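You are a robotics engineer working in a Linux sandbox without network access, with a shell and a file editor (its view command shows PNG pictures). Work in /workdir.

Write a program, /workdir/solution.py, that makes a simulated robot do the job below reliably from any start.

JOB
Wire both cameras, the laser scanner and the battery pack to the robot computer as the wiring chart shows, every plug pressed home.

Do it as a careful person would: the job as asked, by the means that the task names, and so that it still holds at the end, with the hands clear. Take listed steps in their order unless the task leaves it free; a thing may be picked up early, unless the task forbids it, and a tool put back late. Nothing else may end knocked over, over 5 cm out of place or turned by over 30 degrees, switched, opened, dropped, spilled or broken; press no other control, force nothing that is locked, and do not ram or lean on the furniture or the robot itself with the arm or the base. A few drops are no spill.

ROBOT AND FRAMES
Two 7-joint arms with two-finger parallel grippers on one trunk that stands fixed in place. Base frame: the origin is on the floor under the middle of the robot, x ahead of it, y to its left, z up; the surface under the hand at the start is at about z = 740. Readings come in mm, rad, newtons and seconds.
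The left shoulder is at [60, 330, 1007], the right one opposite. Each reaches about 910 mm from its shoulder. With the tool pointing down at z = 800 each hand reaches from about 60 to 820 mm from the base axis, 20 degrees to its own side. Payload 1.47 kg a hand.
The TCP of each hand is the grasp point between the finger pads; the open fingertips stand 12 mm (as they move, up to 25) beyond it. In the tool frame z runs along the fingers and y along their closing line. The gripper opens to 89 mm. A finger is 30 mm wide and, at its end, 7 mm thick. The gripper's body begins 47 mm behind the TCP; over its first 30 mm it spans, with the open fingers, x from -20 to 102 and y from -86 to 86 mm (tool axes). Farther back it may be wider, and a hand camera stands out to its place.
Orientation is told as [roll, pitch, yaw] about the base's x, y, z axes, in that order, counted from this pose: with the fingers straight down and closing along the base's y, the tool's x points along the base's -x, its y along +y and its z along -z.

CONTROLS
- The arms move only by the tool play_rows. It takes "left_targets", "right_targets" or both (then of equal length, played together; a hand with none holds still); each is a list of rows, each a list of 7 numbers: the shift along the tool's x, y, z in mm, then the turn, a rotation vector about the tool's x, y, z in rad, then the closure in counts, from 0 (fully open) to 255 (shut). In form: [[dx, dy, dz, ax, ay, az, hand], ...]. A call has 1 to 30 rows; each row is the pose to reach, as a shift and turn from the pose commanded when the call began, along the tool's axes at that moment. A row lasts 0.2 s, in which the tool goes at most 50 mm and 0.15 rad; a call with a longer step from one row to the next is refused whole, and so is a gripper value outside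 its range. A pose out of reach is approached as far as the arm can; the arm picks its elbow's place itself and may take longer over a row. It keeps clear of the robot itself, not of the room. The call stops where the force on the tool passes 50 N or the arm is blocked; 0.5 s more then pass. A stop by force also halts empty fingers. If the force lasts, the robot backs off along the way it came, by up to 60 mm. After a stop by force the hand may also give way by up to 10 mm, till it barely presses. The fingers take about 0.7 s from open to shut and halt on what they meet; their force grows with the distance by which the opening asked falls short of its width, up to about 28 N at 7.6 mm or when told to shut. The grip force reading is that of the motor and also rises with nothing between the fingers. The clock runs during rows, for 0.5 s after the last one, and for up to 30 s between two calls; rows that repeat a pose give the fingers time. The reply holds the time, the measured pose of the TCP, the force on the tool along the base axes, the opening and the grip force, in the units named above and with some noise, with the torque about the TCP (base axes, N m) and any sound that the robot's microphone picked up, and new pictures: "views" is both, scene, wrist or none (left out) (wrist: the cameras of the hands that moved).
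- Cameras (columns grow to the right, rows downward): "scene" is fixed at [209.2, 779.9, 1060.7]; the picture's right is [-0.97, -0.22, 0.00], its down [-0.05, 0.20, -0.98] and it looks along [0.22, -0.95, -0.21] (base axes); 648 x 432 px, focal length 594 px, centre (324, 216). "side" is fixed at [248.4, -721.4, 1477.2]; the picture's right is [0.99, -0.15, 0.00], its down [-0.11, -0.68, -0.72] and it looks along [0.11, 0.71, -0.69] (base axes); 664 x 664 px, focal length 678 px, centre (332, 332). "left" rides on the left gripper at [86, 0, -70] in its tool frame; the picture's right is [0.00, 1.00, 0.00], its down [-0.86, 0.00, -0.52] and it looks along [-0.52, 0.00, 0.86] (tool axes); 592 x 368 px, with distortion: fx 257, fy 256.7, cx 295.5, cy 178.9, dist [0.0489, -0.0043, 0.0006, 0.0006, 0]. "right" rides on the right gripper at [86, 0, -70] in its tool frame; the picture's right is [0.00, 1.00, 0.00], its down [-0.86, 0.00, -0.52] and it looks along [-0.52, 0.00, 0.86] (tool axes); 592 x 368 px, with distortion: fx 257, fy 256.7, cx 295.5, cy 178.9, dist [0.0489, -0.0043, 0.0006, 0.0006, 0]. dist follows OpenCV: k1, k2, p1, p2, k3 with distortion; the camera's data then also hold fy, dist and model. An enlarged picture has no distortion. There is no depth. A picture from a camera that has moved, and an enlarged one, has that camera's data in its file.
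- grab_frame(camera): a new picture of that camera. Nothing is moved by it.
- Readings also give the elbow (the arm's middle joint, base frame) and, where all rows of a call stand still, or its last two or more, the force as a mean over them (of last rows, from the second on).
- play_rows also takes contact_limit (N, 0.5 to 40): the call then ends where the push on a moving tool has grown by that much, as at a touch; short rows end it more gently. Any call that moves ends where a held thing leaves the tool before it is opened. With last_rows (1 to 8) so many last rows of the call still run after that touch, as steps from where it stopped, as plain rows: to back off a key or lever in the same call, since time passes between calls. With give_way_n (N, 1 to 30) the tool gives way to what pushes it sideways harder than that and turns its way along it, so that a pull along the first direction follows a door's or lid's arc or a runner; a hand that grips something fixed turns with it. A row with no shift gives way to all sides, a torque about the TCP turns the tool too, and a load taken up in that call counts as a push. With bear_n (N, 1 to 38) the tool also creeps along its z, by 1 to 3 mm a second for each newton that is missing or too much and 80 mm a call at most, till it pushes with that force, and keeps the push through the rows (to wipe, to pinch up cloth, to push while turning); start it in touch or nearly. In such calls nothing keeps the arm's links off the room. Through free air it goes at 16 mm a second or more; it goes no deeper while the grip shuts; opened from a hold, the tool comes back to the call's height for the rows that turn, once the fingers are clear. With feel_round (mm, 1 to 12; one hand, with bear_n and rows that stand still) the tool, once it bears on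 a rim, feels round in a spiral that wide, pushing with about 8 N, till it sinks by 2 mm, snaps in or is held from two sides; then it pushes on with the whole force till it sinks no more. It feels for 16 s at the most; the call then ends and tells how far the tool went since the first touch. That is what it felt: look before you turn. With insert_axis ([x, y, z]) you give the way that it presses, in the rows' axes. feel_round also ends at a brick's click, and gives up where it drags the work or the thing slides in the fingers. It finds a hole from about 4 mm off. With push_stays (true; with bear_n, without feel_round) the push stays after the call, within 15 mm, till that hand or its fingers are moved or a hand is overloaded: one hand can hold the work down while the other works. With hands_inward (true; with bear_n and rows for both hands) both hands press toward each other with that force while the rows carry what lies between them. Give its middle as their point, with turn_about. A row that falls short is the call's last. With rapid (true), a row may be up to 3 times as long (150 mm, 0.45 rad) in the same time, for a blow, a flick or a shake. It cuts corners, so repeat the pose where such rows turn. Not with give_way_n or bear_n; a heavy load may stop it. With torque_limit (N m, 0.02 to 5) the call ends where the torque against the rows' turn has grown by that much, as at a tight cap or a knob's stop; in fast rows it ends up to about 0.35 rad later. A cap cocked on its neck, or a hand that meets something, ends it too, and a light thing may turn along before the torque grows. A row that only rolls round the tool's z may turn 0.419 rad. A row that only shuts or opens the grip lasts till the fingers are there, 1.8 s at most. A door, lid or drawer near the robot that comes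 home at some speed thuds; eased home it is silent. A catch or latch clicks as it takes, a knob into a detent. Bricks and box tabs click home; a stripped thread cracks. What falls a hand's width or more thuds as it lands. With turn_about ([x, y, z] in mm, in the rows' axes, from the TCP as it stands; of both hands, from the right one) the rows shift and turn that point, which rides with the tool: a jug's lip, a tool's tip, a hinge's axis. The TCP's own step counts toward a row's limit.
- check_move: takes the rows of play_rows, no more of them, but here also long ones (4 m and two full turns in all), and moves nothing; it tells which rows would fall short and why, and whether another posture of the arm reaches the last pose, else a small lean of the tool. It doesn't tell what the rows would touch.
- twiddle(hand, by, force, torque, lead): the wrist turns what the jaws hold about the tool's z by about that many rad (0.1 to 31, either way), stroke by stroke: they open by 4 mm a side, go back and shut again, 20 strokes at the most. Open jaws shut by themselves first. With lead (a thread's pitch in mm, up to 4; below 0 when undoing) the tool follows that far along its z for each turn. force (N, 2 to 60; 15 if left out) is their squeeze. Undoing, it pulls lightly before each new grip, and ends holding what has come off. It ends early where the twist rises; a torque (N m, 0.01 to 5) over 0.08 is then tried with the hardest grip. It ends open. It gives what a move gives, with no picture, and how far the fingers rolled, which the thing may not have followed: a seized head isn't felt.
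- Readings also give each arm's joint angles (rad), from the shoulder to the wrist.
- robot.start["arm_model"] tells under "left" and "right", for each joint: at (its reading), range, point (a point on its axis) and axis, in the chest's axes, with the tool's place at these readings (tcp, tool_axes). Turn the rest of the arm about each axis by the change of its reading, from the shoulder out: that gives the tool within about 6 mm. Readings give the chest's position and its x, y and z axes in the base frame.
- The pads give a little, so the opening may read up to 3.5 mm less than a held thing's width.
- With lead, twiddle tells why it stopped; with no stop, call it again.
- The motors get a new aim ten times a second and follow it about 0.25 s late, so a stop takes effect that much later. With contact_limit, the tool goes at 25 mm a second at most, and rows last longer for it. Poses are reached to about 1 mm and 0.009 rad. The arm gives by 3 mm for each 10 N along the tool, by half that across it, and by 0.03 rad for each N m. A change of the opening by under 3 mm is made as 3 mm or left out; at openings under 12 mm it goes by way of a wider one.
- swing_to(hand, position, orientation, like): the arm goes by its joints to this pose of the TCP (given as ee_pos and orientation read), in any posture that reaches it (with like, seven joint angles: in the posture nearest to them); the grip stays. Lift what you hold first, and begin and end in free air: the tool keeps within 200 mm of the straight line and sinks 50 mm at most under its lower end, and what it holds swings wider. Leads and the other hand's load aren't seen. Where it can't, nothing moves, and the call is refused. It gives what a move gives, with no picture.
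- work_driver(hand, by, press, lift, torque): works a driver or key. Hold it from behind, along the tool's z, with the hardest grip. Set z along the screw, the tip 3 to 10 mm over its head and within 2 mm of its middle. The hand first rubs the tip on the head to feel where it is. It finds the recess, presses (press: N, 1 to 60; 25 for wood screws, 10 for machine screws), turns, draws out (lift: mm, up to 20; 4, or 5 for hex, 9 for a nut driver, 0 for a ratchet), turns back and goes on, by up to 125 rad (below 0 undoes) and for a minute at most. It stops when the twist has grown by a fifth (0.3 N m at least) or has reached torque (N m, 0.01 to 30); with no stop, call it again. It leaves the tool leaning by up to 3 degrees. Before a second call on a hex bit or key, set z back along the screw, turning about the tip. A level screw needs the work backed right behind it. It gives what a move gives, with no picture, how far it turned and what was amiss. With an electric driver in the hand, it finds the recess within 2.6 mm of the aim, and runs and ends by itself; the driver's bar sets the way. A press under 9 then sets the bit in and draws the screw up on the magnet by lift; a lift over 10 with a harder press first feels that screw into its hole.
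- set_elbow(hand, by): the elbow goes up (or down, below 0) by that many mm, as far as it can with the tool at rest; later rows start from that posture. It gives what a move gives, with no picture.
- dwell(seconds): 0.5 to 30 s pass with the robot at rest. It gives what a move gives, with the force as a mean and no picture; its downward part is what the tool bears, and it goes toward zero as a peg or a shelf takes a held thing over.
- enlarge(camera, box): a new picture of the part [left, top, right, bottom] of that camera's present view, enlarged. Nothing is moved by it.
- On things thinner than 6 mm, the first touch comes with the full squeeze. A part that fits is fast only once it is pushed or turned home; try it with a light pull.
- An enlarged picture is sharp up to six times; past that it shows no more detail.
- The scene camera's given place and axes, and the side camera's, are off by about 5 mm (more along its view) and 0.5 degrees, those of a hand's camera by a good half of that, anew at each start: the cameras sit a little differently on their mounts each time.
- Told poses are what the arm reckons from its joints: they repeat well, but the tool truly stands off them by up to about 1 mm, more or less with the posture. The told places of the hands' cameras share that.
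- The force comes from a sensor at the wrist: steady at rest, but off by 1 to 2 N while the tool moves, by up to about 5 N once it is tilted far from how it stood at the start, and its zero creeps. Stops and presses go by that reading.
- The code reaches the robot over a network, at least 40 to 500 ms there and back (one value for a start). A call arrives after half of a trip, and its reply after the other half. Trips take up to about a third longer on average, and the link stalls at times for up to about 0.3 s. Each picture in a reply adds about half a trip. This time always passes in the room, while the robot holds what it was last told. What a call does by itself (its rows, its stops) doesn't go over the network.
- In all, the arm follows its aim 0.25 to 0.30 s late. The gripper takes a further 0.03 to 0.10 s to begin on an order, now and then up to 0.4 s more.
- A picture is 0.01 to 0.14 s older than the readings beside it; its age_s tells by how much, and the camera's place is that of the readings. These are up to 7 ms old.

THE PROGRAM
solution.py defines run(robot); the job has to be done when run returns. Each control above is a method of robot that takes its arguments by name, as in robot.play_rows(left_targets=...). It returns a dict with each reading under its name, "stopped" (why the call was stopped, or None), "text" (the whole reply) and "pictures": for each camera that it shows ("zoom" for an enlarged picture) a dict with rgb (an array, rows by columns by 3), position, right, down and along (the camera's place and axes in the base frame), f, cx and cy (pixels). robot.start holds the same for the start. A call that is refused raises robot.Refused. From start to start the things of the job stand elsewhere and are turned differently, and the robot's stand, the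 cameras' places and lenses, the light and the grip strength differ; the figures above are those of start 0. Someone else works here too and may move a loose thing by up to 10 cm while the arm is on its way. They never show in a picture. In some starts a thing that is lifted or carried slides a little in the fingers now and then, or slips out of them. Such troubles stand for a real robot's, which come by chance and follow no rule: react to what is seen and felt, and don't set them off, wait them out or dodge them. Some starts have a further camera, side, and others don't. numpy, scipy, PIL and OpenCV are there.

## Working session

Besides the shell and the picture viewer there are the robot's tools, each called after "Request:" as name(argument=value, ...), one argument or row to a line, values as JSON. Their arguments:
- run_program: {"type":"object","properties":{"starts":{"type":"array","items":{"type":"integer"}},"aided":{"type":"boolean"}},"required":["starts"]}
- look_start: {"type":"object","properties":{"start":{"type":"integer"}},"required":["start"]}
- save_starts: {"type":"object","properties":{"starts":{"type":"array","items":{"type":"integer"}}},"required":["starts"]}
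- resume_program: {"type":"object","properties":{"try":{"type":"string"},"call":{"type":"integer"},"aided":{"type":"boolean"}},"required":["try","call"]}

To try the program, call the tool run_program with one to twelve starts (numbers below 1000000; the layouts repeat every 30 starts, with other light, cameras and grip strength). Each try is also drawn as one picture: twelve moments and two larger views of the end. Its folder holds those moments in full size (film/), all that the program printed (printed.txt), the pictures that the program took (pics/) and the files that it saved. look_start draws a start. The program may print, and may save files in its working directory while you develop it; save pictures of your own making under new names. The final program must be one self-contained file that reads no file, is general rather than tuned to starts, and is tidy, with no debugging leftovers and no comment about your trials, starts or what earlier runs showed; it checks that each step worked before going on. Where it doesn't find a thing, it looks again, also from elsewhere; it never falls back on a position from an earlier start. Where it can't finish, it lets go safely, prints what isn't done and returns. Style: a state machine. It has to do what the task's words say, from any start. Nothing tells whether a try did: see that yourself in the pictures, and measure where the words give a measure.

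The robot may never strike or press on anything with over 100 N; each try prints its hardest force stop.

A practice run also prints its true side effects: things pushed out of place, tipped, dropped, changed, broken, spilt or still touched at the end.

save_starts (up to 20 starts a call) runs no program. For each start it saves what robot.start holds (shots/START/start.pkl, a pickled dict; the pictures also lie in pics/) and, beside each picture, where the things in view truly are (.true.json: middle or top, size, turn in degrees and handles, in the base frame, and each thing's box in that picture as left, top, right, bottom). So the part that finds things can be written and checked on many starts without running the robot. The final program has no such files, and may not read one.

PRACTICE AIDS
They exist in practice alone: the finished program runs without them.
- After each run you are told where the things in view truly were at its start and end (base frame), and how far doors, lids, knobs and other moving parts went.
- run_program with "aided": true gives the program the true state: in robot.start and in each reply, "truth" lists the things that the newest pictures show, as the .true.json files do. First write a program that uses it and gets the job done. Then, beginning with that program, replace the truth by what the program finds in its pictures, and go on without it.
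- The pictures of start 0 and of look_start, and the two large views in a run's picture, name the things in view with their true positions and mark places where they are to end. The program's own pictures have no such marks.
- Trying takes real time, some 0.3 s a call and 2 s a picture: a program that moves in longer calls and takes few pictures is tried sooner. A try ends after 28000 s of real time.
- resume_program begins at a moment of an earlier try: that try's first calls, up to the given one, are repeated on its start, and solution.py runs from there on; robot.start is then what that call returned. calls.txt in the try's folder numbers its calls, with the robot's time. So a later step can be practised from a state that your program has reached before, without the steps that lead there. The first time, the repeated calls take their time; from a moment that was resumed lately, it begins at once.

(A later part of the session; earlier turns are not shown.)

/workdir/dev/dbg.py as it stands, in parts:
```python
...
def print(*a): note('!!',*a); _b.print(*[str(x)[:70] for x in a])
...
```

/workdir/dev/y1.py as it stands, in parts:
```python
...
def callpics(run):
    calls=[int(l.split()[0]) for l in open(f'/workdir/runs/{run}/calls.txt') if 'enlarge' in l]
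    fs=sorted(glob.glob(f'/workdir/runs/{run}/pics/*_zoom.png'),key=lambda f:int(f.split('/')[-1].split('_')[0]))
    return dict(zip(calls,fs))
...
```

```bash
cd /workdir && ls runs/039_start138/pics/*.png | sed 's/.*\///; s/_zoom.png//' | tr '\n' ' '; echo; cat dev/mont.py; cat dev/dbg.py | head -150
```

```text
000_left.png 000_right.png 000_scene.png 000_side.png 006 008 016 017 028 030 031 037 039 040 041 042 043 052 059 066 068 089 091 092 093 099 105 109 111 130 132 133 134 135 136 142 148 154 156 178 180 181 182 183 184 192 198 202 204 226 227 228 229 230 231 239 245 251 253 271 273 274 275 280 286 290 292 312 314 315 316 317 318 323 329 334 336 354 356 357 358 369 374 379 381 399 401 402 403 404 405 406 407 408 409 410 411 412 413 414 415 416 417 423 424 425 426 427 428 429 430 431 432 433 435 436 437 438 439 440 441 447 448 454 455 462 463 468 481 490 492 493 495 496 497 498 499 500 501 502 503 504 505 506 507 513 514 515 516 517 518 519 520 521 522 523 524 525 526 527 528 534 535 536 537 543 549 569 571 577 578 584 585 591 592 599 600 606 607 613 614 620 621 628 629 635 636 642 643 649 650 657 658 664 665 671 672 673 674 675 676 677 678 679 680 681 682 683 684 685 686 692 693 694 695 696 697 698 700 701 702 703 704 705 706 
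import sys, cv2, numpy as np
def mont(ims, cols, scale=1.0, labels=None):
    ims=[cv2.resize(i,None,fx=scale,fy=scale,interpolation=cv2.INTER_AREA if scale<1 else cv2.INTER_CUBIC) if scale!=1 else i.copy() for i in ims]
    h=max(i.shape[0] for i in ims); w=max(i.shape[1] for i in ims)
    rows=(len(ims)+cols-1)//cols
    out=np.zeros((rows*h,cols*w,3),np.uint8)
    for k,i in enumerate(ims):
        if i.ndim==2: i=cv2.cvtColor(i,cv2.COLOR_GRAY2BGR)
        if labels: cv2.putText(i,str(labels[k]),(4,16),0,0.55,(0,255,255),2)
        out[k//cols*h:k//cols*h+i.shape[0],k%cols*w:k%cols*w+i.shape[1]]=i
    return out
if __name__=='__main__':
    out,cols,scale=sys.argv[1],int(sys.argv[2]),float(sys.argv[3])
    fs=sys.argv[4:]
    cv2.imwrite(out,mont([cv2.imread(f) for f in fs],cols,scale,['/'.join(f.split('/')[-3:]).replace('/pics','').replace('.png','') for f in fs]))

# ---------------------------------------------------------------- DEV LOGGING
import builtins as _b, sys as _sys, os as _os
BUDGET=(170,500)
np.set_printoptions(precision=1,suppress=True,linewidth=220)
_log=open('log.txt','w')
def note(*a): _b.print(*a,file=_log,flush=True)
def print(*a): note('!!',*a); _b.print(*[str(x)[:70] for x in a])
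def _P(P): return f"p{P.p} d{(P.R[:,0]*100).round().astype(int)} roll{np.degrees(np.arctan2(P.R[2,1],P.R[2,2])):.0f}"
def _H(P):
    d=P.R[:,0]; return f"p{P.p} lean{np.degrees(np.arctan2(d[0],d[2])):.1f} yaw{np.degrees(d[1]):.1f} roll{(np.degrees(np.arctan2(P.R[1,2],-P.R[1,1]))+90)%180-90:.1f}"
def _T(J,L,P):
    c=P.p+P.R[:,0]*(L.depth-10)/2; T=[np.array(t['centre'])-c for t in J.hands.readings.get('truth') or [] if t['name']==L.name+' plug']
    return 'true-est'+str(min(T,key=np.linalg.norm)) if T else ''
_n=[0]
def _draw(name,v,L,P):
    k=1.0; im=np.clip(255*(v.rgb[:,:,::-1]/255.)**.75,0,255).astype(np.uint8).copy()
    if P is not None and v.scale(P.p)>0:
        pts,_=outline(v,L,P)
        for q in v.project(pts): cv2.circle(im,tuple(np.round(q*8).astype(int)),7,(0,255,255),-1,cv2.LINE_AA,3)
        cv2.polylines(im,[np.round(hull(v,P.apply(L.tip))[1]*8).astype(np.int32)],True,(255,0,0),1,cv2.LINE_AA,3)
    _n[0]+=1; cv2.imwrite(f'd{_n[0]:03d}_{name}.jpg',im); return f'd{_n[0]:03d}'
def _keep(name,**k):
    def pk(x):
        if isinstance(x,Pose): return ('pose',x.p,x.R)
        if isinstance(x,View): return ('view',cv2.imencode('.png',x.rgb)[1],x.camera.p,x.camera.R,x.f,x.centre,x.covers)
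        if isinstance(x,Lead): return ('lead',x.name)
        if isinstance(x,list): return [pk(y) for y in x]
        return x
    _pickle.dump({a:pk(b) for a,b in k.items()},open(f'k{_n[0]:03d}_{name}.pkl','wb'))
_fits=[]
_fp=fit_plug
def fit_plug(views,lead,pose,*a,**k):
    r=_fp(views,lead,pose,*a,**k); _fits.append((views,r,pose)); return r
def _wrap(cls,name,after):
    if not hasattr(cls,name): return
    f=getattr(cls,name)
    @functools.wraps(f)
    def g(self,*a,**k):
        _fits.clear() if cls is Job else None; t=_time.process_time()
        try: r=f(self,*a,**k)
        except Hitch:
            if cls is Job and _fits and self.task:
                v,(P,sh),P0=_fits[-1]; note('  fail',_draw('fail_'+name,v[0],self.task.lead,P),[x[1][1].round(2).tolist() for x in _fits][:6],_T(self,self.task.lead,P0))
                _keep('fail_'+name,views=v,lead=self.task.lead,before=P0,tool=self.hands.pose(self.task.hand),gap=self.hands.gap(self.task.hand),truth=self.hands.readings.get('truth')); _fits.clear()
            raise
        after(self,r,_time.process_time()-t,*a,**k); return r
    setattr(cls,name,g)
def _call(s,r,t,control,**k):
    s.ncall=getattr(s,'ncall',0)+1
    if control in('play_rows','swing_to'):
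        h=k.get('hand') or ('left' if 'left_targets' in k else 'right'); x=r['text']
        extra=[l for l in x.split('\n') if not l.startswith(('left','right','clock','chest','stops so far','stopped')) and l.strip()]
        note(f"    #{s.ncall} {control[:5]} {h[0]} t{r['clock']:.0f} p{np.array(r[h+'_ee_pos'])} q{s.joints(h)} F{np.array(r[h+'_contact_force'])} M{np.array(r[h+'_moment'])*100} gap{r[h+'_finger_gap']}",(r['stopped'] or '')[:90],' | '.join(extra)[:200])
_wrap(Hands,'call',_call)
_fpl=find_plug
def find_plug(views,lead,near):
    P=_fpl(views,lead,near)
    if P is None: note('  noplug',lead.name,near,[_draw('none',v,lead,None) for v in views]); _keep('none',views=views,lead=lead,near=near)
    else: note('  plug',lead.name,_P(P.shifted(-_J[0].rig.origin)),_fp(views,lead,P,(1,))[1].round(2).tolist(),_T(_J[0],lead,P),[_draw('far',v,lead,P) for v in views][0]); _keep('far',views=views,lead=lead,near=near,pose=P)
    return P
_lu=underpass; _lun={}
def underpass(view,lead,other,place):
    r=_lu(view,lead,other,place)
    if id(view) not in _lun: _lun[id(view)]=(view,_draw('meet',view,None,None)); _keep('meet',views=[view],place=place)
    if r: note('  under',lead.name,other.name,_lun[id(view)][1],r[0]-_J[0].rig.origin)
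    return r
_wrap(Job,'underpasses',lambda s,r,t,l: len(l)>1 and note('UPPER',[a.name+'<'+b.name for a,b in r],'of',len(l)))
_wrap(Job,'plan_untwist',lambda s,r,t,u: note(f'#{s.hands.ncall} UNTWIST',r and (r.lead.name,r.hand,r.plug.p-s.rig.origin,round(r.cost(),1),[o.tool.p-s.rig.origin for o in r.plans[0].option.onward][:2])))
def _pt(s,r,t,*a):
    _pickle.dump(dict(origin=s.rig.origin,home=s.home,lead=s.lead.name,plugs=[(p.p,p.R,n) for p,n in s.plugs[s.lead]],q={h:s.hands.joints(h) for h in HANDS},front=np.uint8(2*(s.ground(s.views).heights[90:410,380:1000]-BENCH).clip(0,120))),open(f'p{s.hands.ncall:03d}_{s.lead.name}.pkl','wb'))
    p=r and r.plans[0]; lead=s.lead
    note(f'#{s.hands.ncall} TASK',lead.name,'NONE' if r is None else f"{r.socket} {'STANDING ' if r.standing else ''}{r.hand} y{r.plug.p[1]-s.rig.origin[1]:.0f} plan{p.cost:.1f} grasp{p.option.cost:.1f} {p.option.style} {_H(p.option.tool.inverse()*r.plug)}",f'cpu{t:.1f}')
_wrap(Job,'plan_task',_pt); _wrap(Job,'plan_fetch',_pt); _wrap(Job,'plan_hoist',_pt)
def _ap(s,r,t):
    k=s.task; v,(P,sh),P0=_fits[-1]; note(' close',_P(k.plug.shifted(-s.rig.origin)),f'cost{k.grasp.cost:.1f}',k.grasp.style,_H(k.grasp.tool.inverse()*k.plug),sh.round(2).tolist(),_T(s,k.lead,k.plug),_draw('close',v[0],k.lead,k.plug))
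    _keep('close',views=v,lead=k.lead,before=P0,pose=P,truth=s.hands.readings.get('truth'))
_wrap(Job,'approach',_ap)
def _mh(s,r,t):
    k=s.task; T=s.hands.pose(k.hand); P=T*k.held; v=_fits[0][0][0]; note(' held',_H(k.held),'area',pad_touch(k.lead,k.held)[0],'gap',s.hands.gap(k.hand),_fp([v],k.lead,P,(1,))[1].round(2).tolist(),_T(s,k.lead,P),_draw('held',v,k.lead,P))
    _keep('held',views=[v],lead=k.lead,before=_fits[0][2],pose=P,tool=T,gap=s.hands.gap(k.hand),truth=s.hands.readings.get('truth'))
_wrap(Job,'measure_hold',_mh)
def _ss(s,r,t,*a): note(' sockets',len(r),'origin',s.rig.origin,*([n+str(p-s.rig.socket(n)) for n,p in r.items()] if len(a[1])==1 else [s.rig.mount_error(h).p for h in HANDS]))
_wrap(Job,'sight_sockets',_ss)
_fs=find_standing
def find_standing(views,lead,socket):
    P=_fs(views,lead,socket); S=seated(lead,socket); Q=P or S
    note('  standing',lead.name,None if P is None else P.p-S.p,_fp(views,lead,Q,(1,))[1].round(2).tolist(),_T(_J[0],lead,S),[_draw('stand',v,lead,Q) for v in views][0]); return P
def _F(s): return s.hands.load(s.task.hand)[0]
def _tip(s):
    k=s.task; a=k.entry.away(); return ((s.hands.pose(k.hand)*k.held).apply(k.lead.nose)-k.hole)@np.array([a,np.cross(EZ,a),EZ]).T
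_steps=[]
def _pr(s,r,t): _steps.clear(); _steps.append(('at',_tip(s),_F(s)))
_wrap(Job,'probe',_pr)
def _sl(h,r,t,*a,**k):
    s=_J[0]
    if k.get('stride')==2 and s.task.held and s.task.entry: _steps.append(('',_tip(s),_F(s)))
_wrap(Hands,'slide',_sl)
def _ps(s,r,t):
    k=s.task; a=k.entry.away(); M=np.array([a,np.cross(EZ,a),EZ]).T; f0=_steps[0][2] if _steps[0][0] else 0*_steps[0][2]
    note(' press',k.pecks,r.__name__,'SNAP' if 'snap' in s.hands.sounds else '','at',_steps[0][1],' '.join('%.1f@%.0f'%(-p[2],(f-f0)[2]) for _,p,f in _steps[1:]),'end',_steps[-1][1][:2],((_steps[-1][2]-f0)@M)[:2]); _steps.clear()
_wrap(Job,'press',_ps); _wrap(Job,'push_home',lambda s,r,t:(note(' PUSH_HOME',s.task.socket in s.home),_ps(s,r,t)))
def _sw(h,r,t,hand,q):
    if not r: note(' REFUSED',hand,np.round(h.joints(hand),2).tolist(),np.round(q,2).tolist())
_wrap(Hands,'swing',_sw)
def _cr(s,r,t): k=s.task; note(' entry head%.0f'%np.degrees(k.entry.heading),'away',k.entry.away()[:2],'cost%.1f'%k.entry.cost)
_wrap(Job,'carry',_cr)
def _in(s,r,t): note('INSPECT home',sorted(s.home))
_wrap(Job,'inspect',_in)
_wrap(Job,'calibrate',lambda s,r,t:_pickle.dump(s.rig.__dict__,open('rig.pkl','wb')))
for _nm in ('search','fetch','hoist','lay_down'): _wrap(Job,_nm,lambda s,r,t,n=_nm: note(f'#{s.hands.ncall} DONE',n))
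def _rw(s,r,t,hand,*a,**k): note('    # off',s.pose(hand).p-s.aims[hand].p)
_wrap(Hands,'rows',_rw); _wrap(Hands,'enlarge',_rw)
BUDGET=(1400,3600)
_J=[]
def main(robot):
    _J.append(Job(robot))
    try: _J[0].run()
    except Exception:
        import traceback; note(traceback.format_exc()); _b.print(traceback.format_exc()[-300:])
```

```bash
cd /workdir && P=runs/039_start138/pics; python dev/mont.py /tmp/m.png 6 0.28 $(for n in 401 402 403 404 405 406 407 408 409 410 411 412 413 414 415 416 417 423 424 425 426 427 428 429 430 431 432 433 435 436 437 438 439 440 441 447 448 454 455 462 463 468 481 490 492 493; do echo $P/${n}_zoom.png; done); python -c "
import cv2; print(cv2.imread('/tmp/m.png').shape)"; grep -n "def fills" -A22 src/f_plug.py; grep -n "def find_standing" -A22 src/f_plug.py
```

```text
(832, 996, 3)
324:def fills(views, lead, socket):
325-    """Whether any of the views shows something as thick as a plug, in the lead's colour, over the socket."""
326-    column = socket + np.arange(10, 25)[:, None] * EZ
327-    return girths(views, [girth_map(view, lead) for view in views], column).max() > 0.8 * THICK
328-
329-
330-def find_standing(views, lead, socket):
331-    """The pose of the lead's plug if the views show it standing in the socket, home or not; else None."""
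332-    fits = [fit_plug(views, lead, seated(lead, socket + height * EZ, heading))
333-            for height in (0, lead.depth / 2) for heading in ((0, np.pi / 4) if lead.keyless else (0,))]
334-    plug, shares = max(fits, key=lambda fit: fit[1].sum())
335-    off = plug.apply(lead.nose) - socket
336-    stands = np.hypot(*off[:2]) < 4 and -lead.depth - 4 < off[2] < -1.5 and plug.R[2, 0] < -0.95
337-    return plug if stands and shares.mean() > 0.5 else None
338-
339-
340-def fit_near(view, lead, plug):
341-    """Correct a plug's pose, known from afar, by one close view; the likeliest guess that fits well is taken."""
342-    flat = laid_flat(lead, plug)
343-    guesses = [(flat, [4, 4, 0.1], [0.01, 0.005, 0.1])] if flat else []
344-    guesses += [(rolled(plug, roll), [1.5] * 3, [0.06, 0.03, 0.05]) for roll in (0, -0.25, 0.25, -0.5, 0.5)]
345-    fits = []
346-    for pose, *doubts in guesses:
330:def find_standing(views, lead, socket):
331-    """The pose of the lead's plug if the views show it standing in the socket, home or not; else None."""
332-    fits = [fit_plug(views, lead, seated(lead, socket + height * EZ, heading))
333-            for height in (0, lead.depth / 2) for heading in ((0, np.pi / 4) if lead.keyless else (0,))]
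334-    plug, shares = max(fits, key=lambda fit: fit[1].sum())
335-    off = plug.apply(lead.nose) - socket
336-    stands = np.hypot(*off[:2]) < 4 and -lead.depth - 4 < off[2] < -1.5 and plug.R[2, 0] < -0.95
337-    return plug if stands and shares.mean() > 0.5 else None
338-
339-
340-def fit_near(view, lead, plug):
341-    """Correct a plug's pose, known from afar, by one close view; the likeliest guess that fits well is taken."""
342-    flat = laid_flat(lead, plug)
343-    guesses = [(flat, [4, 4, 0.1], [0.01, 0.005, 0.1])] if flat else []
344-    guesses += [(rolled(plug, roll), [1.5] * 3, [0.06, 0.03, 0.05]) for roll in (0, -0.25, 0.25, -0.5, 0.5)]
345-    fits = []
346-    for pose, *doubts in guesses:
347-        if all(shares[0] < 0.75 for _, shares in fits):
348-            fits.append(fit_plug([view], lead, pose, holds=staying(pose, *doubts)))
349-    return max(enumerate(fits), key=lambda numbered: numbered[1][1][0] + 0.1 * (numbered[0] == 0))[1]
350-
351-
352-def span(lead, R, way):
```

View /tmp/m.png

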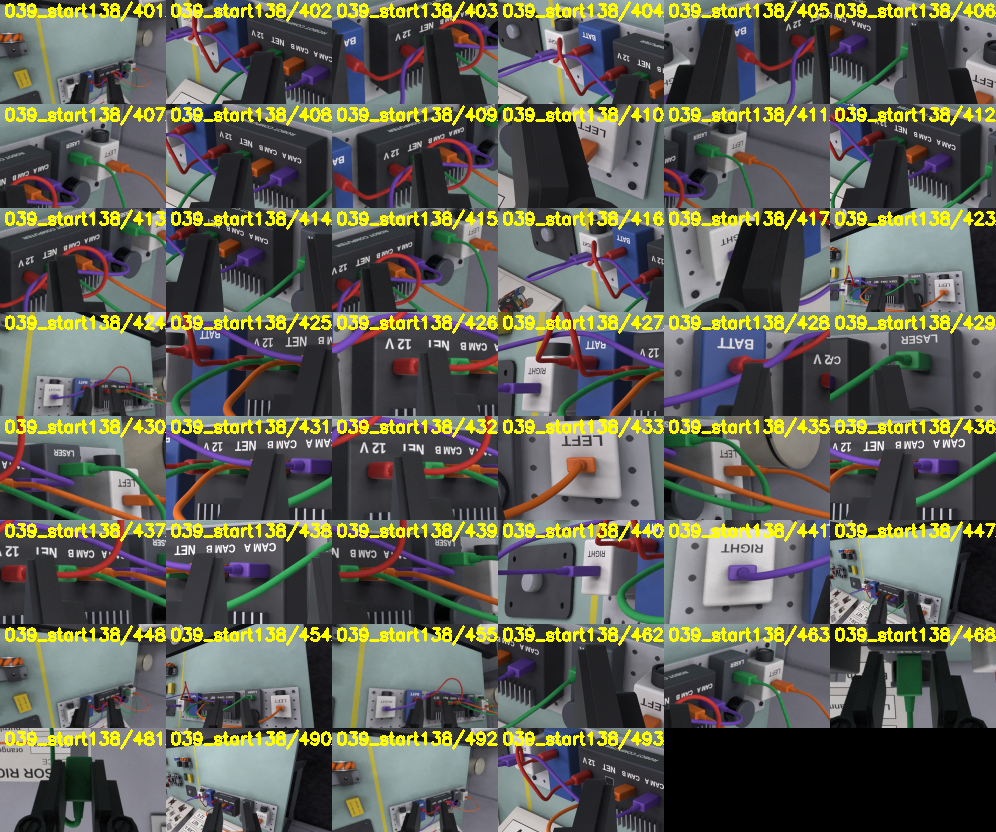

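```bash
cd /workdir && cat src/g_plan.py
```

```text
# ---------------------------------------------------------------- planning

# What stands on the bench, from the rig's origin: x from, to, y from, to, top.
BLOCKS = (
    (-42, 85, -250, 250, 746), (-36, 51, -76, 76, 788), (28, 52, -63, 63, 802),
    (-40, 58, 103, 153, 778), (16, 56, 108, 148, 806), (-40, 58, -152, -104, 782),
    (-16, 37, 184, 226, 788), (-33, -16, 193, 217, 779), (-16, 37, -226, -184, 788), (-33, -16, -217, -193, 779),
    (-260, 150, -420, -316, 804), (-260, 150, -700, -420, 860),
)
ARCH_TOP = 900  # of a cord between its two sockets
FRONT_EDGE, SIDE_EDGE = -290, 295  # of the bench, from the rig's origin


class Ground:
    """A map of how high things stand on the bench."""

    def __init__(self, origin, filled=()):
        self.origin, self.corner = origin, origin[:2] + [-450, -700]
        self.heights = np.full((800, 1300), BENCH, np.float32)
        seats = [SOCKETS[name][0] for name in filled]
        self.build(self.heights, BLOCKS)
        self.build(self.heights, [(x - 3, x + 3, y - 5, y + 5, z + 28) for x, y, z in seats])
        self.build(self.heights, [(x - 2, x + 2, y - 1, y + 1, z + 50) for x, y, z in seats])
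        chart = BENCH + np.minimum(1.4 * (np.arange(800) - 450 - 85), 275)
        self.heights = np.maximum(self.heights, np.float32(chart[:, None]))
        self.with_arches = self.heights.copy()
        spans = [sorted(SOCKETS[name][0][1] for name in lead.sockets)
                 for lead in LEADS if any(name in filled for name in lead.sockets)]
        self.build(self.with_arches, [(-14, 60, low - 17, high + 17, ARCH_TOP) for low, high in spans])

    @staticmethod
    def build(heights, blocks):
        for x0, x1, y0, y1, top in blocks:
            block = heights[x0 + 447:x1 + 454, max(y0 + 697, 0):y1 + 704]
            block[:] = np.maximum(block, top)

    def cells(self, points):
        cells = np.clip(np.int32(points[..., :2] - self.corner + 0.5), 0, np.array(self.heights.shape) - 1)
        return cells[..., 0], cells[..., 1]

    def add_cords(self, view, leads):
        """Take in those of the leads that a view from above shows lying on the bench in front of the rig."""
        radius = THICK * abs(view.scale(view.on_level(view.size / 2, BENCH)))
        front = self.heights[90:410, 380:1000]
        cord_pixels, plug_pixels = (view.project(level_grid(self.corner[0] + np.arange(90, 410),
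                                                            self.corner[1] + np.arange(380, 1000), BENCH + z))
                                    for z in (2.5, 7))
        for lead in leads:
            girth = girth_map(view, lead)
            plugs = cv2.distanceTransform(np.uint8(girth < radius), cv2.DIST_L2, 5) < radius
            front[:] = np.maximum(front, BENCH + 4.5 * (sample(girth, cord_pixels) > 0.7))
            front[:] = np.maximum(front, BENCH + 2 * lead.half[2] * (sample(np.float32(plugs), plug_pixels) > 0.5))

    def headroom(self, points):
        return points[..., 2] - self.heights[self.cells(points)]

    def clearances(self, p, R, gap):
        """The room under the hand at each pose: to what stands there, and to the cords that arch over it."""
        skin, spare = hand_skin(round(gap))
        points = p[..., None, :] + skin @ np.swapaxes(R, -1, -2)
        cells = self.cells(points)
        return [(points[..., 2] - spare - heights[cells]).min(-1) for heights in (self.heights, self.with_arches)]

    def clearance(self, p, R, gap):
        return self.clearances(p, R, gap)[0]

    def crowding(self, p, R):
        """A cost for places at which the hand's body is in among the arching cords, where it may catch."""
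        points = p[..., None, :] + BODY_SKIN @ R.T
        return short(max((points[..., 2] - self.with_arches[self.cells(points)]).min(), -55), -5, 11)


@dataclass
class Grasp:
    tool: Pose
    back: np.ndarray  # the way from which the hand comes
    gap: float        # the opening with which it comes
    cost: float
    style: tuple = ()
    onward: list = ()  # the options for where it goes from here

    def path(self):
        """Places of the tool: high above, looking at the plug, at the plug, and lifted."""
        look = self.tool.p + 32 * self.back
        return np.array([[*look[:2], max(look[2] + 50, TRAVEL_LEVEL)], look, self.tool.p,
                         [*self.tool.p[:2], max(look[2], CARRY_LEVEL)]])

    def hindrance(self, ground):
        """A cost for what is in the hand's way; infinite if there is no room."""
        high, look, low, lifted = self.path()
        way = np.vstack([np.linspace(high, look, 8), np.linspace(look, low, 6), np.linspace(low, lifted, 10)])
        room = ground.clearance(way, self.tool.R, self.gap).min()
        return ground.crowding(way, self.tool.R) if room > -0.25 else np.inf


class Hoist(Grasp):
    """A grasp by which a plug is drawn out of its socket, and its lead up into the air."""

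    def path(self):
        return np.vstack([super().path()[:3], hoisting(self.tool)])


def hoisting(tool):
    """Places of a tool that holds a plug in its socket: with the plug out, clear of the arching cords, and high up."""
    away = tool.p + 50 * (EZ - unit(tool.R[:, 2] * [1, 1, 0]))
    return np.array([tool.p + 16 * EZ, *np.linspace(away, [*away[:2], HOIST_LEVEL], 3)])


TRAVEL_LEVEL, CARRY_LEVEL, HOIST_LEVEL = 910.0, 850.0, 1200.0
WORST_TOLL = 25.0
PINCH_GAP = 24.0

# How the hand may stand to a plug: with its camera over the tip (1) or over the cord (-1),
# the angle in degrees between fingers and plug, and how much less that is liked.
STYLES = {(1, 35): 0.5, (1, 45): 0.0, (1, 55): 0.0, (1, 63): 1.0, (-1, 62): 1.0, (-1, 72): 0.0, (-1, 80): 0.7}
CANTS = np.radians([0, -10, 10, -20, 20, -32, 32, -45, 45])


def grasps(lead, plug, ground):
    """The ways to take a plug, the best first.

    The hand leans back over the cord and takes the plug's body with one corner of its
    fingers, so that they end behind the body's front and the plug can go home.
    """
    plug, found = unrolled(lead, plug), []
    for quarter, style, cant in itertools.product(range(4), STYLES, CANTS):
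        frame = rolled(plug, quarter * np.pi / 2 + cant)
        if frame.R[2, 2] < -0.2 or abs(cant) > 0.6 and not lead.keyless:
            continue
        flip, lean = style[0], np.radians(style[1])
        R = frame.R @ turn((np.pi / 2 + lean) * EY) @ turn((flip + 1) * np.pi / 2 * EZ)
        half_height = lead.half[1 if quarter % 2 else 2]
        gap = span(lead, plug.R, R[:, 1]) + 8
        ahead = lead.half[0] - 3 - FINGER_WIDTH * np.sin(lean)
        depths = np.arange(-half_height - 3, half_height - 3, 0.4)
        places = frame.apply([[ahead, 0, depth] for depth in depths]) - R @ [-flip * FINGER_WIDTH / 2, 0, FINGER_END]
        free = ground.clearance(places, R, gap) > -0.2
        if not free.any():
            continue
        grasp = Grasp(Pose(places[free.argmax()], R), frame.R[:, 2], gap, 0, style)
        area, spread = pad_touch(lead, grasp.tool.inverse() * plug)
        grasp.cost = STYLES[style] + short(area, 36, 7) + short(spread, 4.3, 1.0) + grasp.hindrance(ground)
        grasp.cost += (cant / 0.6) ** 2 if lead.keyless else (cant / 0.25) ** 2 + 1.5 * (quarter % 2)
        if np.isfinite(grasp.cost):
            found.append(grasp)
    return sorted(found, key=lambda grasp: grasp.cost)


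def pad_touch(lead, held):
    """The area in which a pad touches a plug that is held so, and how far it spreads from its middle.

    The larger both are, the less the plug can twist or get away.
    """
    way = unit(held.R[:, 0] * [1, 0, 1])
    across = np.cross(way, EY)
    half_height = lead.half[1] if abs(across @ held.R[:, 1]) > 0.7 else lead.half[2]
    flat = np.array([lead.half[0] - 1, half_height - lead.rounding, 0])
    points = held.p + space_grid(-flat, flat - 0.5, 1) @ [way, across, EY]
    touch = points[(np.abs(points[:, 0]) < FINGER_WIDTH / 2) & (points[:, 2] < FINGER_END - 2)]
    return len(touch), np.linalg.norm(touch - touch.mean(0), axis=1).mean() if len(touch) else 0.0


@dataclass
class Entry:
    """One way to hold a plug over its socket."""
    heading: float
    tool: Pose  # with the plug home
    cost: float

    def away(self):
        return -unit(self.tool.R[:, 2] * [1, 1, 0])

    def path(self):
        """Places of the tool: on the way in, over the socket, with the plug home, and drawn away."""
        return self.tool.p + np.array([[45, 50], [0, 45], [0, 0], [50, 20], [60, 130]]) @ [self.away(), EZ]


def entries(lead, held, socket, ground):
    """The ways to bring a plug, held so in the tool's frame, home into a socket."""
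    found = []
    for heading in np.arange(0, 2 * np.pi, np.pi / (6 if lead.keyless else 1)):
        entry = Entry(heading, seated(lead, socket, heading) * held.inverse(), 0)
        path = entry.path() + 4 * EZ
        way = np.vstack([np.linspace(a, b, 5) for a, b in zip(path, path[1:])])
        room = ground.clearance(way, entry.tool.R, span(lead, held.R, EY) + 4).min()
        if room > 0 and entry.away()[0] < 0.6:
            entry.cost = short(room, 5, 3) + 2 * (1 + entry.away()[0]) ** 2 + ground.crowding(way, entry.tool.R)
            found.append(entry)
    return sorted(found, key=lambda entry: entry.cost)[:5]


def fit_for(lead, plug, options, socket, ground):
    """Of the grasps, the best of each style with which the plug can go into a socket."""
    found = []
    for grasp in options:
        if sum(other.style == grasp.style for other in found) < 2 and grasp.cost < options[0].cost + 25:
            onward = entries(lead, squared(lead, grasp.tool.inverse() * plug), socket, ground)[:3]
            found += [replace(grasp, onward=onward)] if onward else []
    return found


@dataclass
class Rest:
    """One way to lay down what is held."""
    tool: Pose
    cost: float = 0.0
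    slant: tuple = (0, 0, 30)  # from there to where the hand begins to sink

    def path(self):
        top = self.tool.p + self.slant
        return np.linspace([*top[:2], max(top[2], CARRY_LEVEL)], self.tool.p, 3)


def rests(lead, held, anchor, reach, ground, heading=np.pi, margin=40):
    """The ways to lay a spot of a lead, held so in the tool's frame, about so far from an anchor and in front of it.

    It keeps a margin from the front edge of the bench, and is best laid clear of other cords and of the rig.
    A plug held by its broad sides is tipped to fall flat.
    """
    way = unit(held.R[:, 0] * [1, 0, 1])
    up = unit(way[2] * way - EZ)
    level = Pose(held.p, np.stack([way, np.cross(up, way), up], 1))
    tips = (0.9, -0.9) if abs(held.R[1, 2]) > 0.6 and not lead.keyless else (0,)
    found = []
    for bearing, more, tip in itertools.product(np.radians(range(-45, 46, 15)), (0, 16, -16), tips):
        outward = turn((heading + bearing) * EZ)
        spot = Pose([*(anchor + (reach + more) * outward[:, 0])[:2], BENCH + 10], outward)
        rest = rolled(spot, tip) * level.inverse()
        lift = max(3 - ground.clearance(rest.p, rest.R, PINCH_GAP), 0)
        cluttered = ground.headroom(spot.apply(space_grid([-24, -20, 0], [16, 20, 0], 2))) < 9
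        x, y, _ = spot.p - ground.origin
        if lift < 25 and abs(y) < SIDE_EDGE - 40 and x > FRONT_EDGE + margin:
            cost = (bearing / 0.45) ** 2 + (more / 20) ** 2 + (lift / 12) ** 2 + short(-x, min(reach, 150), 15)
            found.append(Rest(rest.shifted(lift * EZ), cost + 4 * cluttered.any() + 9 * cluttered.mean()))
    return sorted(found, key=lambda rest: rest.cost)[:5]


def spreads(lead, held, ground):
    """The ways to lay out, along the front of the rig, a lead that hangs by a plug held so in the tool's frame."""
    found = []
    for x, side in itertools.product((-160, -195), (1, -1)):
        options = rests(lead, held, ground.origin + x * EX, lead.length / 2, ground, side * np.pi / 2, 85)
        found += [replace(rest, slant=(0, -0.8 * side * lead.length, lead.length + 60)) for rest in options[:3]]
    return found


def pinches(lead, spot, radius, anchor, reach, heading, ground):
    """The ways to take a spot of a lead, which is that thick, from above and lay it out from an anchor."""
    found = []
    flat = pointing(unit(spot.R[:, 0] * [1, 1, 0] + 1e-3 * EX))
    gaps = (PINCH_GAP, PINCH_GAP / 2) if radius < THICK else (PINCH_GAP,)
    for gap, flip, tilt, cant in itertools.product(gaps, (0, np.pi), (0, -0.4, 0.4), (0, -0.3, 0.3, -0.6, 0.6)):
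        R = flat @ turn([cant, 0, 0]) @ turn([0, tilt, 0]) @ TOOL_DOWN @ turn(flip * EZ)
        bites = np.arange(11, 3.4, -0.5)
        places = spot.p + (bites[:, None] - radius - FINGER_END) * R[:, 2]
        free = ground.clearance(places, R, gap) > 0.3
        grasp = Grasp(Pose(places[free.argmax()], R), -R[:, 2], gap, 3 * (gap < PINCH_GAP))
        grasp.cost += 6 * (tilt ** 2 + cant ** 2) + short(bites[free.argmax()], 9, 2)
        grasp.cost += grasp.hindrance(ground) if free.any() else np.inf
        if np.isfinite(grasp.cost):
            found.append(grasp)
    found = [replace(grasp, onward=rests(lead, grasp.tool.inverse() * spot, anchor, reach, ground, heading))
             for grasp in sorted(found, key=lambda grasp: grasp.cost)[:6]]
    return [grasp for grasp in found if grasp.onward]


def natural_reach(lead):
    """How far from a plug that is home the lead's other plug lies when the cord is at ease."""
    return 0.7 * lead.length - 15


def trailing_cost(lead, plug, others, name, rig):
    """How badly a lead's other plug will lie once the first is in the named socket.

    It lies best when the cord has drawn it a little way after it, clear of the rig and not far from its own
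    socket.  If it has to be carried round the first plug, the cord is twisted.  A plug that is carried toward
    the other pushes that ahead of it, which must not go off the bench.
    """
    if not others:
        return 0.0
    socket, onward = rig.socket(name), rig.socket(lead.port if name == lead.device else lead.device)
    way = (others[0].p - socket) * [1, 1, 0]
    apart, natural = np.linalg.norm(way), natural_reach(lead)
    ends = socket + way * min(1, (natural + 15) / apart)
    cost = short(apart - natural, 20, 14) + short(natural - apart, -60, 110)
    cost += short(others[0].R[:, 0] @ unit(way), 0.7, 0.2) + short(rig.origin[0] - ends[0], 85, 16)
    cost += short(-abs(ends[1] - onward[1]), -140, 70)
    cost += 4 * (not lead.keyless and unit(way)[1] * np.sign(onward[1] - socket[1]) < -0.5)
    pushed = others[0].p[1] + 0.5 * (socket[1] - plug.p[1]) - rig.origin[1]
    return cost + short(-abs(pushed + 10), -255, 12)


def travel(a, b):
    """A cost for the swing between each of the postures a and each of b."""
    change = np.abs(a[:, None] - b)
    return 0.25 * change.max(2) ** 2 + 0.2 * change.sum(2)


def distinct(costs, keys, most):
    """The numbers of the cheapest few whose keys differ from each other."""
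    picked = []
    for k in np.argsort(costs)[:400]:
        if len(picked) < most and np.isfinite(costs[k]) and (np.abs(keys[picked] - keys[k]).max(1) > 0.35).all():
            picked.append(k)
    return picked


@dataclass
class Plan:
    cost: float
    option: object
    postures: np.ndarray


class Planner:
    """Picks postures for one arm while the other stands still."""

    def __init__(self, hands, hand, ground):
        other = HANDS[1 - HANDS.index(hand)]
        centres, radii = hands.arms[other].balls(hands.joints(other)[None])
        self.arm, self.now, self.ground, self.others = hands.arms[hand], hands.joints(hand), ground, (centres[0], radii)
        self.hubs = hands.hubs[hand]

    def toll(self, stops, leash):
        """The cost of a swing.

        With a lead in the hand, leash is a place and how far from it the tool may go.  The
        tool should then go straight, for the stiff cord pushes its other end about.
        """
        between = np.vstack([np.linspace(a, b, 5)[1:] for a, b in zip(stops, stops[1:])])
        p, R, _, _ = self.arm.forward(between)
        room, room_to_arches = self.ground.clearances(p, R, 30)
        cost = self.arm.strain(between, self.ground, self.others, nimble=False)
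        cost += short(room, 25, 8) + short(room, 8, 0.8) + short(np.maximum(room_to_arches, -10), 25, 9)
        turning = angle_between(R[1:], R[:-1]).sum()
        if leash is None:
            return cost.max() + turning ** 2 / 20 + 0.2 * len(stops)
        cost += short(leash[1] - np.linalg.norm(p - leash[0], axis=1), 0, 12)
        ends, steps = p[[0, -1], 2], np.diff(self.arm.forward(stops)[0][:, :2], axis=0)
        cost += short(ends.max() + 20 - p[:, 2], 0, 25) + short(p[:, 2], ends.min() - 10, 15)
        detour = np.linalg.norm(steps, axis=1).sum() - np.linalg.norm(steps.sum(0))
        return cost.max() + turning ** 2 / 5 + (detour / 45) ** 2

    def route(self, start, goal, leash=None):
        """The cost of the best swing between two postures, and the postures after the first."""
        found = [(self.toll(stops, leash), stops[1:]) for stops in self.arm.swings(start, goal)]
        return min(found, key=lambda route: route[0])

    def detour(self, goal):
        """Like route, for the empty hand from here, by way of another posture if that is much better."""
        found = [self.route(self.now, goal)]
        for hub in self.hubs if found[0][0] > 10 else ():
            there, on = self.route(self.now, hub), self.route(hub, goal)
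            found.append((max(there[0], on[0]) + 4, np.vstack([there[1], on[1]])))
        return min(found, key=lambda route: route[0])

    def postures(self, options):
        R, paths = np.array([o.tool.R for o in options]), np.array([o.path() for o in options])
        which, first, last, cost = self.arm.postures(R, paths, self.ground, self.others, self.now)
        return which, first, last, cost + np.array([o.cost for o in options])[which]

    def plans(self, options, leash=None, worst_toll=WORST_TOLL):
        """Plans to reach one of the options from here, the best first."""
        if not options:
            return []
        which, first, _, cost = self.postures(options)
        cost = cost + travel(self.now[None], first)[0]
        found = []
        for k in distinct(cost, first, 20):
            if len(found) < 3 or cost[k] + 1 < min(plan.cost for plan in found):
                toll, stops = self.route(self.now, first[k], leash) if leash else self.detour(first[k])
                if toll < worst_toll:
                    found.append(Plan(cost[k] + toll, options[which[k]], stops))
        return sorted(found, key=lambda plan: plan.cost)

    def grasp_plans(self, options, leash):
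        """Like plans, for grasps, of which only those count from which the hand can go onward."""
        if not options:
            return []
        onward = [(k, entry) for k, grasp in enumerate(options) for entry in grasp.onward]
        which, first, lifted, cost = self.postures(options)
        way, over, _, then = self.postures([entry for _, entry in onward])
        cost = (cost + 0.3 * travel(self.now[None], first)[0])[:, None] + then + travel(lifted, over)
        cost[which[:, None] != np.array([k for k, _ in onward])[way]] = np.inf
        found = []
        for i in distinct(cost.min(1), first, 12) if cost.size else ():
            j = cost[i].argmin()
            if len(found) < 2 or cost[i, j] + 2 < min(plan.cost for plan in found):
                carry = self.route(lifted[i], over[j], leash)[0]
                toll, stops = self.detour(first[i]) if carry < WORST_TOLL else (np.inf, None)
                if toll < WORST_TOLL:
                    found.append(Plan(cost[i, j] + 0.4 * toll + carry, options[which[i]], stops))
        return sorted(found, key=lambda plan: plan.cost)


@dataclass
class Stand:
    """A pose to go to and stay at."""
    tool: Pose
    cost: float = 0.0

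    def path(self):
        return self.tool.p[None]


def watch_stand(origin, hand, nearer=0.0):
    """From where a hand sees all the leads and is out of the other's way."""
    side = SIDE[hand]
    place = origin + [-230 + 0.4 * nearer, side * (340 - nearer), 1130]
    return Stand(looking(place, origin + [-50, side * 30, BENCH], EX))


def search_stands(origin, hand):
    """From where a hand sees between the rig's parts and behind them."""
    side = SIDE[hand]
    return [Stand(looking(origin + [x, side * y, 1070], origin + [-50, side * 40, BENCH], EX), (x / 50) ** 2)
            for x in (0, -40, -80, -120) for y in (170, 220)]
```

```bash
cd /workdir && cat src/h_hands.py; sed -n 225,330p src/f_plug.py
```

```text
# ---------------------------------------------------------------- driving the robot

# Postures with the hand high and in the clear, by way of which an arm can go round.
HUBS = np.array([[1.1, 0, 0, 1.9, 0, 0.8, 0], [1.1, 0, 0, 1.9, 1.6, 0.3, -1.6], [1.1, 0, 0, 1.9, -1.6, 0.3, 1.6]])


class Hitch(Exception):
    """A step did not work out; the message says how."""


class Hands:
    """The robot's two hands and their cameras."""

    def __init__(self, robot):
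        self.robot, self.readings, self.poses = robot, {}, {}
        self.read(robot.start)
        self.aims = dict(self.poses)  # the commanded poses, from which rows count
        self.arms = {hand: Arm(robot.start, hand) for hand in HANDS}
        self.counts = dict.fromkeys(HANDS, 0)
        self.hubs = {hand: [self.joints(hand), *HUBS] for hand in HANDS}
        self.lenses = {hand: View(robot.start["pictures"][hand]) for hand in HANDS}
        self.mounts = {hand: self.pose(hand).inverse() * self.lenses[hand].camera for hand in HANDS}
        self.unsettled, self.sounds = set(), set()

    def read(self, reply):
        self.readings.update(reply)
        for hand in HANDS:
            if hand + "_ee_pos" in reply:
                orientation = Rotation.from_euler("xyz", reply[hand + "_orientation"]).as_matrix()
                self.poses[hand] = Pose(reply[hand + "_ee_pos"], orientation @ TOOL_DOWN)

    def call(self, control, **arguments):
        try:
            reply = getattr(self.robot, control)(**arguments)
        except self.robot.Refused as refusal:
            raise Hitch(f"{control} was refused: {refusal}") from None
        self.read(reply)
        self.sounds.update(re.findall(r"\w+", " ".join(re.findall(r"heard:(.*)", reply["text"]))))
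        return reply

    def pose(self, hand):
        return self.poses[hand]

    def joints(self, hand):
        return np.array(self.readings[hand + "_joint angles"])

    def gap(self, hand):
        return self.readings[hand + "_finger_gap"]

    def load(self, hand):
        """The force on the tool, and the torque about it in N m."""
        return np.array([self.readings[hand + "_contact_force"], self.readings[hand + "_moment"]])

    def rows(self, hand, steps, **options):
        targets = [[*map(float, step), self.counts[hand]] for step in steps]
        reply = self.call("play_rows", **{hand + "_targets": targets}, **options)
        self.aims[hand] = self.pose(hand) if reply["stopped"] else self.aims[hand].nudged(np.array(steps[-1]))
        self.unsettled.clear()
        return reply

    def open_to(self, hand, gap):
        self.counts[hand] = int(np.clip(round((88.8 - gap) / 0.349), 0, 255))
        self.rows(hand, np.zeros((1, 6)))

    def shut(self, hand):
        self.counts[hand] = 255
        self.rows(hand, np.zeros((3, 6)))

    def slide(self, hand, *poses, stride=22.0, **options):
        """Go in straight lines through the poses; returns how far from the last the tool ends."""
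        start, before, steps = self.aims[hand].inverse(), self.aims[hand], []
        for pose in poses:
            count = int(max(np.linalg.norm(pose.p - before.p) / stride, angle_between(pose.R, before.R) / 0.09)) + 1
            for k in range(1, count + 1):
                step = start * before.toward(pose, k / count)
                steps.append([*step.p, *turn_vector(step.R)])
            before = pose
        self.rows(hand, steps[:29] + steps[:29][-1:], **options)
        return np.linalg.norm(self.pose(hand).p - before.p)

    def move(self, hand, *poses, **options):
        """Like slide, through what is to be free air."""
        miss = self.slide(hand, *poses, **options)
        if miss > 2.5 and not self.readings["stopped"]:
            self.aims[hand] = self.pose(hand)
            miss = self.slide(hand, poses[-1], **options)
        if miss > 6:
            raise Hitch(f"the {hand} hand ended {miss:.0f} mm short ({self.readings['stopped']})")

    def swing(self, hand, joints):
        """Swing the arm to a posture; returns whether the robot found a way there."""
        (p,), (R,), _, _ = self.arms[hand].forward(joints[None])
        orientation = Rotation.from_matrix(R @ TOOL_DOWN).as_euler("xyz")
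        try:
            reply = self.call("swing_to", hand=hand, position=p.tolist(), orientation=orientation.tolist(),
                              like=joints.tolist())
        except Hitch:
            return False
        self.aims[hand] = self.pose(hand) if reply["stopped"] else Pose(p, R)
        self.unsettled.add(hand)
        if reply["stopped"] or np.linalg.norm(self.pose(hand).p - p) > 15:
            raise Hitch(f"the {hand} arm's swing was cut short ({reply['stopped']})")
        return True

    def trace(self, hand, joints):
        """Lead the tool by rows along the way that a swing to a posture would take it."""
        places, orientations, _, _ = self.arms[hand].forward(np.linspace(self.joints(hand), joints, 4)[1:])
        self.move(hand, *map(Pose, places, orientations))

    def enlarge(self, hand, points, margin):
        """A picture from the hand's camera, at rest, of the points and a margin in mm round them."""
        if hand in self.unsettled:
            self.call("dwell", seconds=0.5)
            self.unsettled.clear()
        lens, points = self.lenses[hand], np.atleast_2d(points)
        lens.camera = self.pose(hand) * self.mounts[hand]
        pixels = np.clip(lens.project(points), 0, lens.size)
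        half = np.ptp(pixels, axis=0) / 2 + margin * abs(lens.scale(points.mean(0)))
        half = lens.size * np.clip((half / lens.size).max(), 1 / 12, 1 / 2)
        middle = np.clip((pixels.max(0) + pixels.min(0)) / 2, half, lens.size - half)
        box = [int(round(v)) for v in (*(middle - half), *(middle + half))]
        picture = self.call("enlarge", camera=hand, box=box)["pictures"]["zoom"]
        return dict(picture, position=lens.camera.p, **dict(zip(("right", "down", "along"), lens.camera.R.T)))
        grid = grid[agreed(girths(views, maps, grid), 0) > THICK]
        for _ in range(3 if len(grid) else 0):
            thickness = agreed(girths(views, maps, grid), 0)
            if thickness.max() > THICK:
                spots.append(grid[thickness.argmax()])
                erase(spots[-1])
    return spots


def find_plug(views, lead, near):
    """The pose of the plug that close views show near a place, or None."""
    grid = space_grid(near - 16, near + 16, 2)
    grid = grid[grid[:, 2] > BENCH + 3]
    views = [view for view in views if girths([view], [girth_map(view, lead)], grid).max() > THICK]
    if not views:
        return None
    maps = [girth_map(view, lead) for view in views]
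    ways = unit(np.random.default_rng(0).normal(size=(900, 3)))
    if len(views) == 1:
        grid, ways = grid[grid[:, 2] < BENCH + 9], unit(ways * [1, 1, 0.1])
    thickness = girths(views, maps, grid).min(0) if len(grid) else np.zeros(1)
    if thickness.max() < 0.8 * THICK:
        return None
    middle = grid[thickness > 0.75 * thickness.max()].mean(0)
    stations = np.array([-30, -26, -22, -18, -12, -6, 6, 11, 21, 25])
    along = np.minimum(girths(views, maps, middle + stations[:, None, None] * ways), 2.5).sum(0)
    merits = np.where(stations < 20, 1, -1) @ along
    best, level = ways[merits.argmax()], ways[(merits - 99 * (np.abs(ways[:, 2]) > 0.15)).argmax()]
    holds = lying(lead) if len(views) == 1 else None
    found = None
    for way in (best, level, -level, -best):
        for roll in np.radians([0, 45] if lead.keyless else [0, 45, 90, 135]):
            pose, shares = fit_plug(views, lead, rolled(Pose(middle, pointing(way)), roll), holds=holds)
            if found is None or shares.sum() > found[1].sum():
                found = pose, shares
            if found[1].min() > 0.88:
                return found[0]
    return found[0] if found[1].max() > 0.8 or found[1].min() > 0.6 else None


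def cord_spots(views, lead, origin, anchor):
    """Poses along the lead's cord where nearly all views agree on it, the farthest from the anchor first."""
    points = space_grid(origin + [-340, -300, BENCH + 3], origin + [80, 280, BENCH + 110], 2)
    lacks = np.zeros(len(points), int)
    for view in views:
        lacks += sample(lead.layers(view)[0], view.project(points)) < 0.5
        points, lacks = points[lacks < 2], lacks[lacks < 2]
        if not len(points):
            return []
    spots = []
    for point in points[np.argsort(40 * lacks - np.linalg.norm(points - anchor, axis=1))]:
        apart = np.linalg.norm(points - point, axis=1)
        if len(spots) < 14 and (apart < 11).sum() > 15 and all(np.linalg.norm(point - s.p) > 18 for s in spots):
            near, weights = points[apart < 11], 5.0 ** -lacks[apart < 11]
            middle = np.average(near, 0, weights)
            spreads, ways = np.linalg.eigh(np.cov(near.T, aweights=weights))
            if spreads[2] > 3 * spreads[1]:
                spots.append(Pose(middle, pointing(ways[:, 2] * np.copysign(1, ways[:, 2] @ (middle - anchor)))))
    return spots


def bench_traces(views, leads, origin):
    """A grid of places on the bench in front of the rig, and for each lead at which of them a view shows it."""
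    grid = level_grid(origin[0] + np.arange(-340, -44, 2), origin[1] + np.arange(-305, 296, 2), BENCH + 4)
    return grid, [np.max([sample(lead.layers(view)[0], view.project(grid)) for view in views], 0) > 0.4
                  for lead in leads]


def meetings(views, leads, origin):
    """The patches of the bench in front of the rig, each as a list of places, where some of the leads meet."""
    grid, traces = bench_traces(views, leads, origin)
    near = sum(cv2.dilate(np.uint8(trace), np.ones((5, 5))) for trace in traces)
    count, labels = cv2.connectedComponents(np.uint8(near > 1))
    return sorted((grid[labels == k] for k in range(1, count)), key=len, reverse=True)[:8]


def underpass(view, lead, other, place):
    """Where a close view of a place shows the lead cut in two by the other, as a list of one place or none."""
    scale = view.scale(place)

    def disc(size):
        return cv2.getStructuringElement(cv2.MORPH_ELLIPSE, 2 * (2 * round(size * scale / 2) + 1,))

    solid = cv2.morphologyEx(lead.layers(view)[0], cv2.MORPH_CLOSE, disc(1.2))
    _, labels, sizes, _ = cv2.connectedComponentsWithStats(np.uint8(solid))
    cord = cv2.morphologyEx(other.layers(view)[0], cv2.MORPH_OPEN, disc(2))
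    pieces = [k for k in np.unique(labels[cv2.dilate(cord, disc(4)) > 0])
              if k and sizes[k, cv2.CC_STAT_AREA] > 20 * scale ** 2]
    if len(pieces) < 2:
        return []
    apart = np.sort([cv2.distanceTransform(np.uint8(labels != k), cv2.DIST_L2, 5) for k in pieces], 0)[1]
    return [view.on_level(np.array(cv2.minMaxLoc(apart)[2]), place[2])]


def seated(lead, socket, heading=0.0):
    """The pose of a plug that is home in the socket at that place."""
    return Pose(socket + lead.half[0] * EZ, turn(heading * EZ) @ [[0, 0, -1], [0, -1, 0], [-1, 0, 0]])


def fills(views, lead, socket):
    """Whether any of the views shows something as thick as a plug, in the lead's colour, over the socket."""
    column = socket + np.arange(10, 25)[:, None] * EZ
    return girths(views, [girth_map(view, lead) for view in views], column).max() > 0.8 * THICK


def find_standing(views, lead, socket):
```

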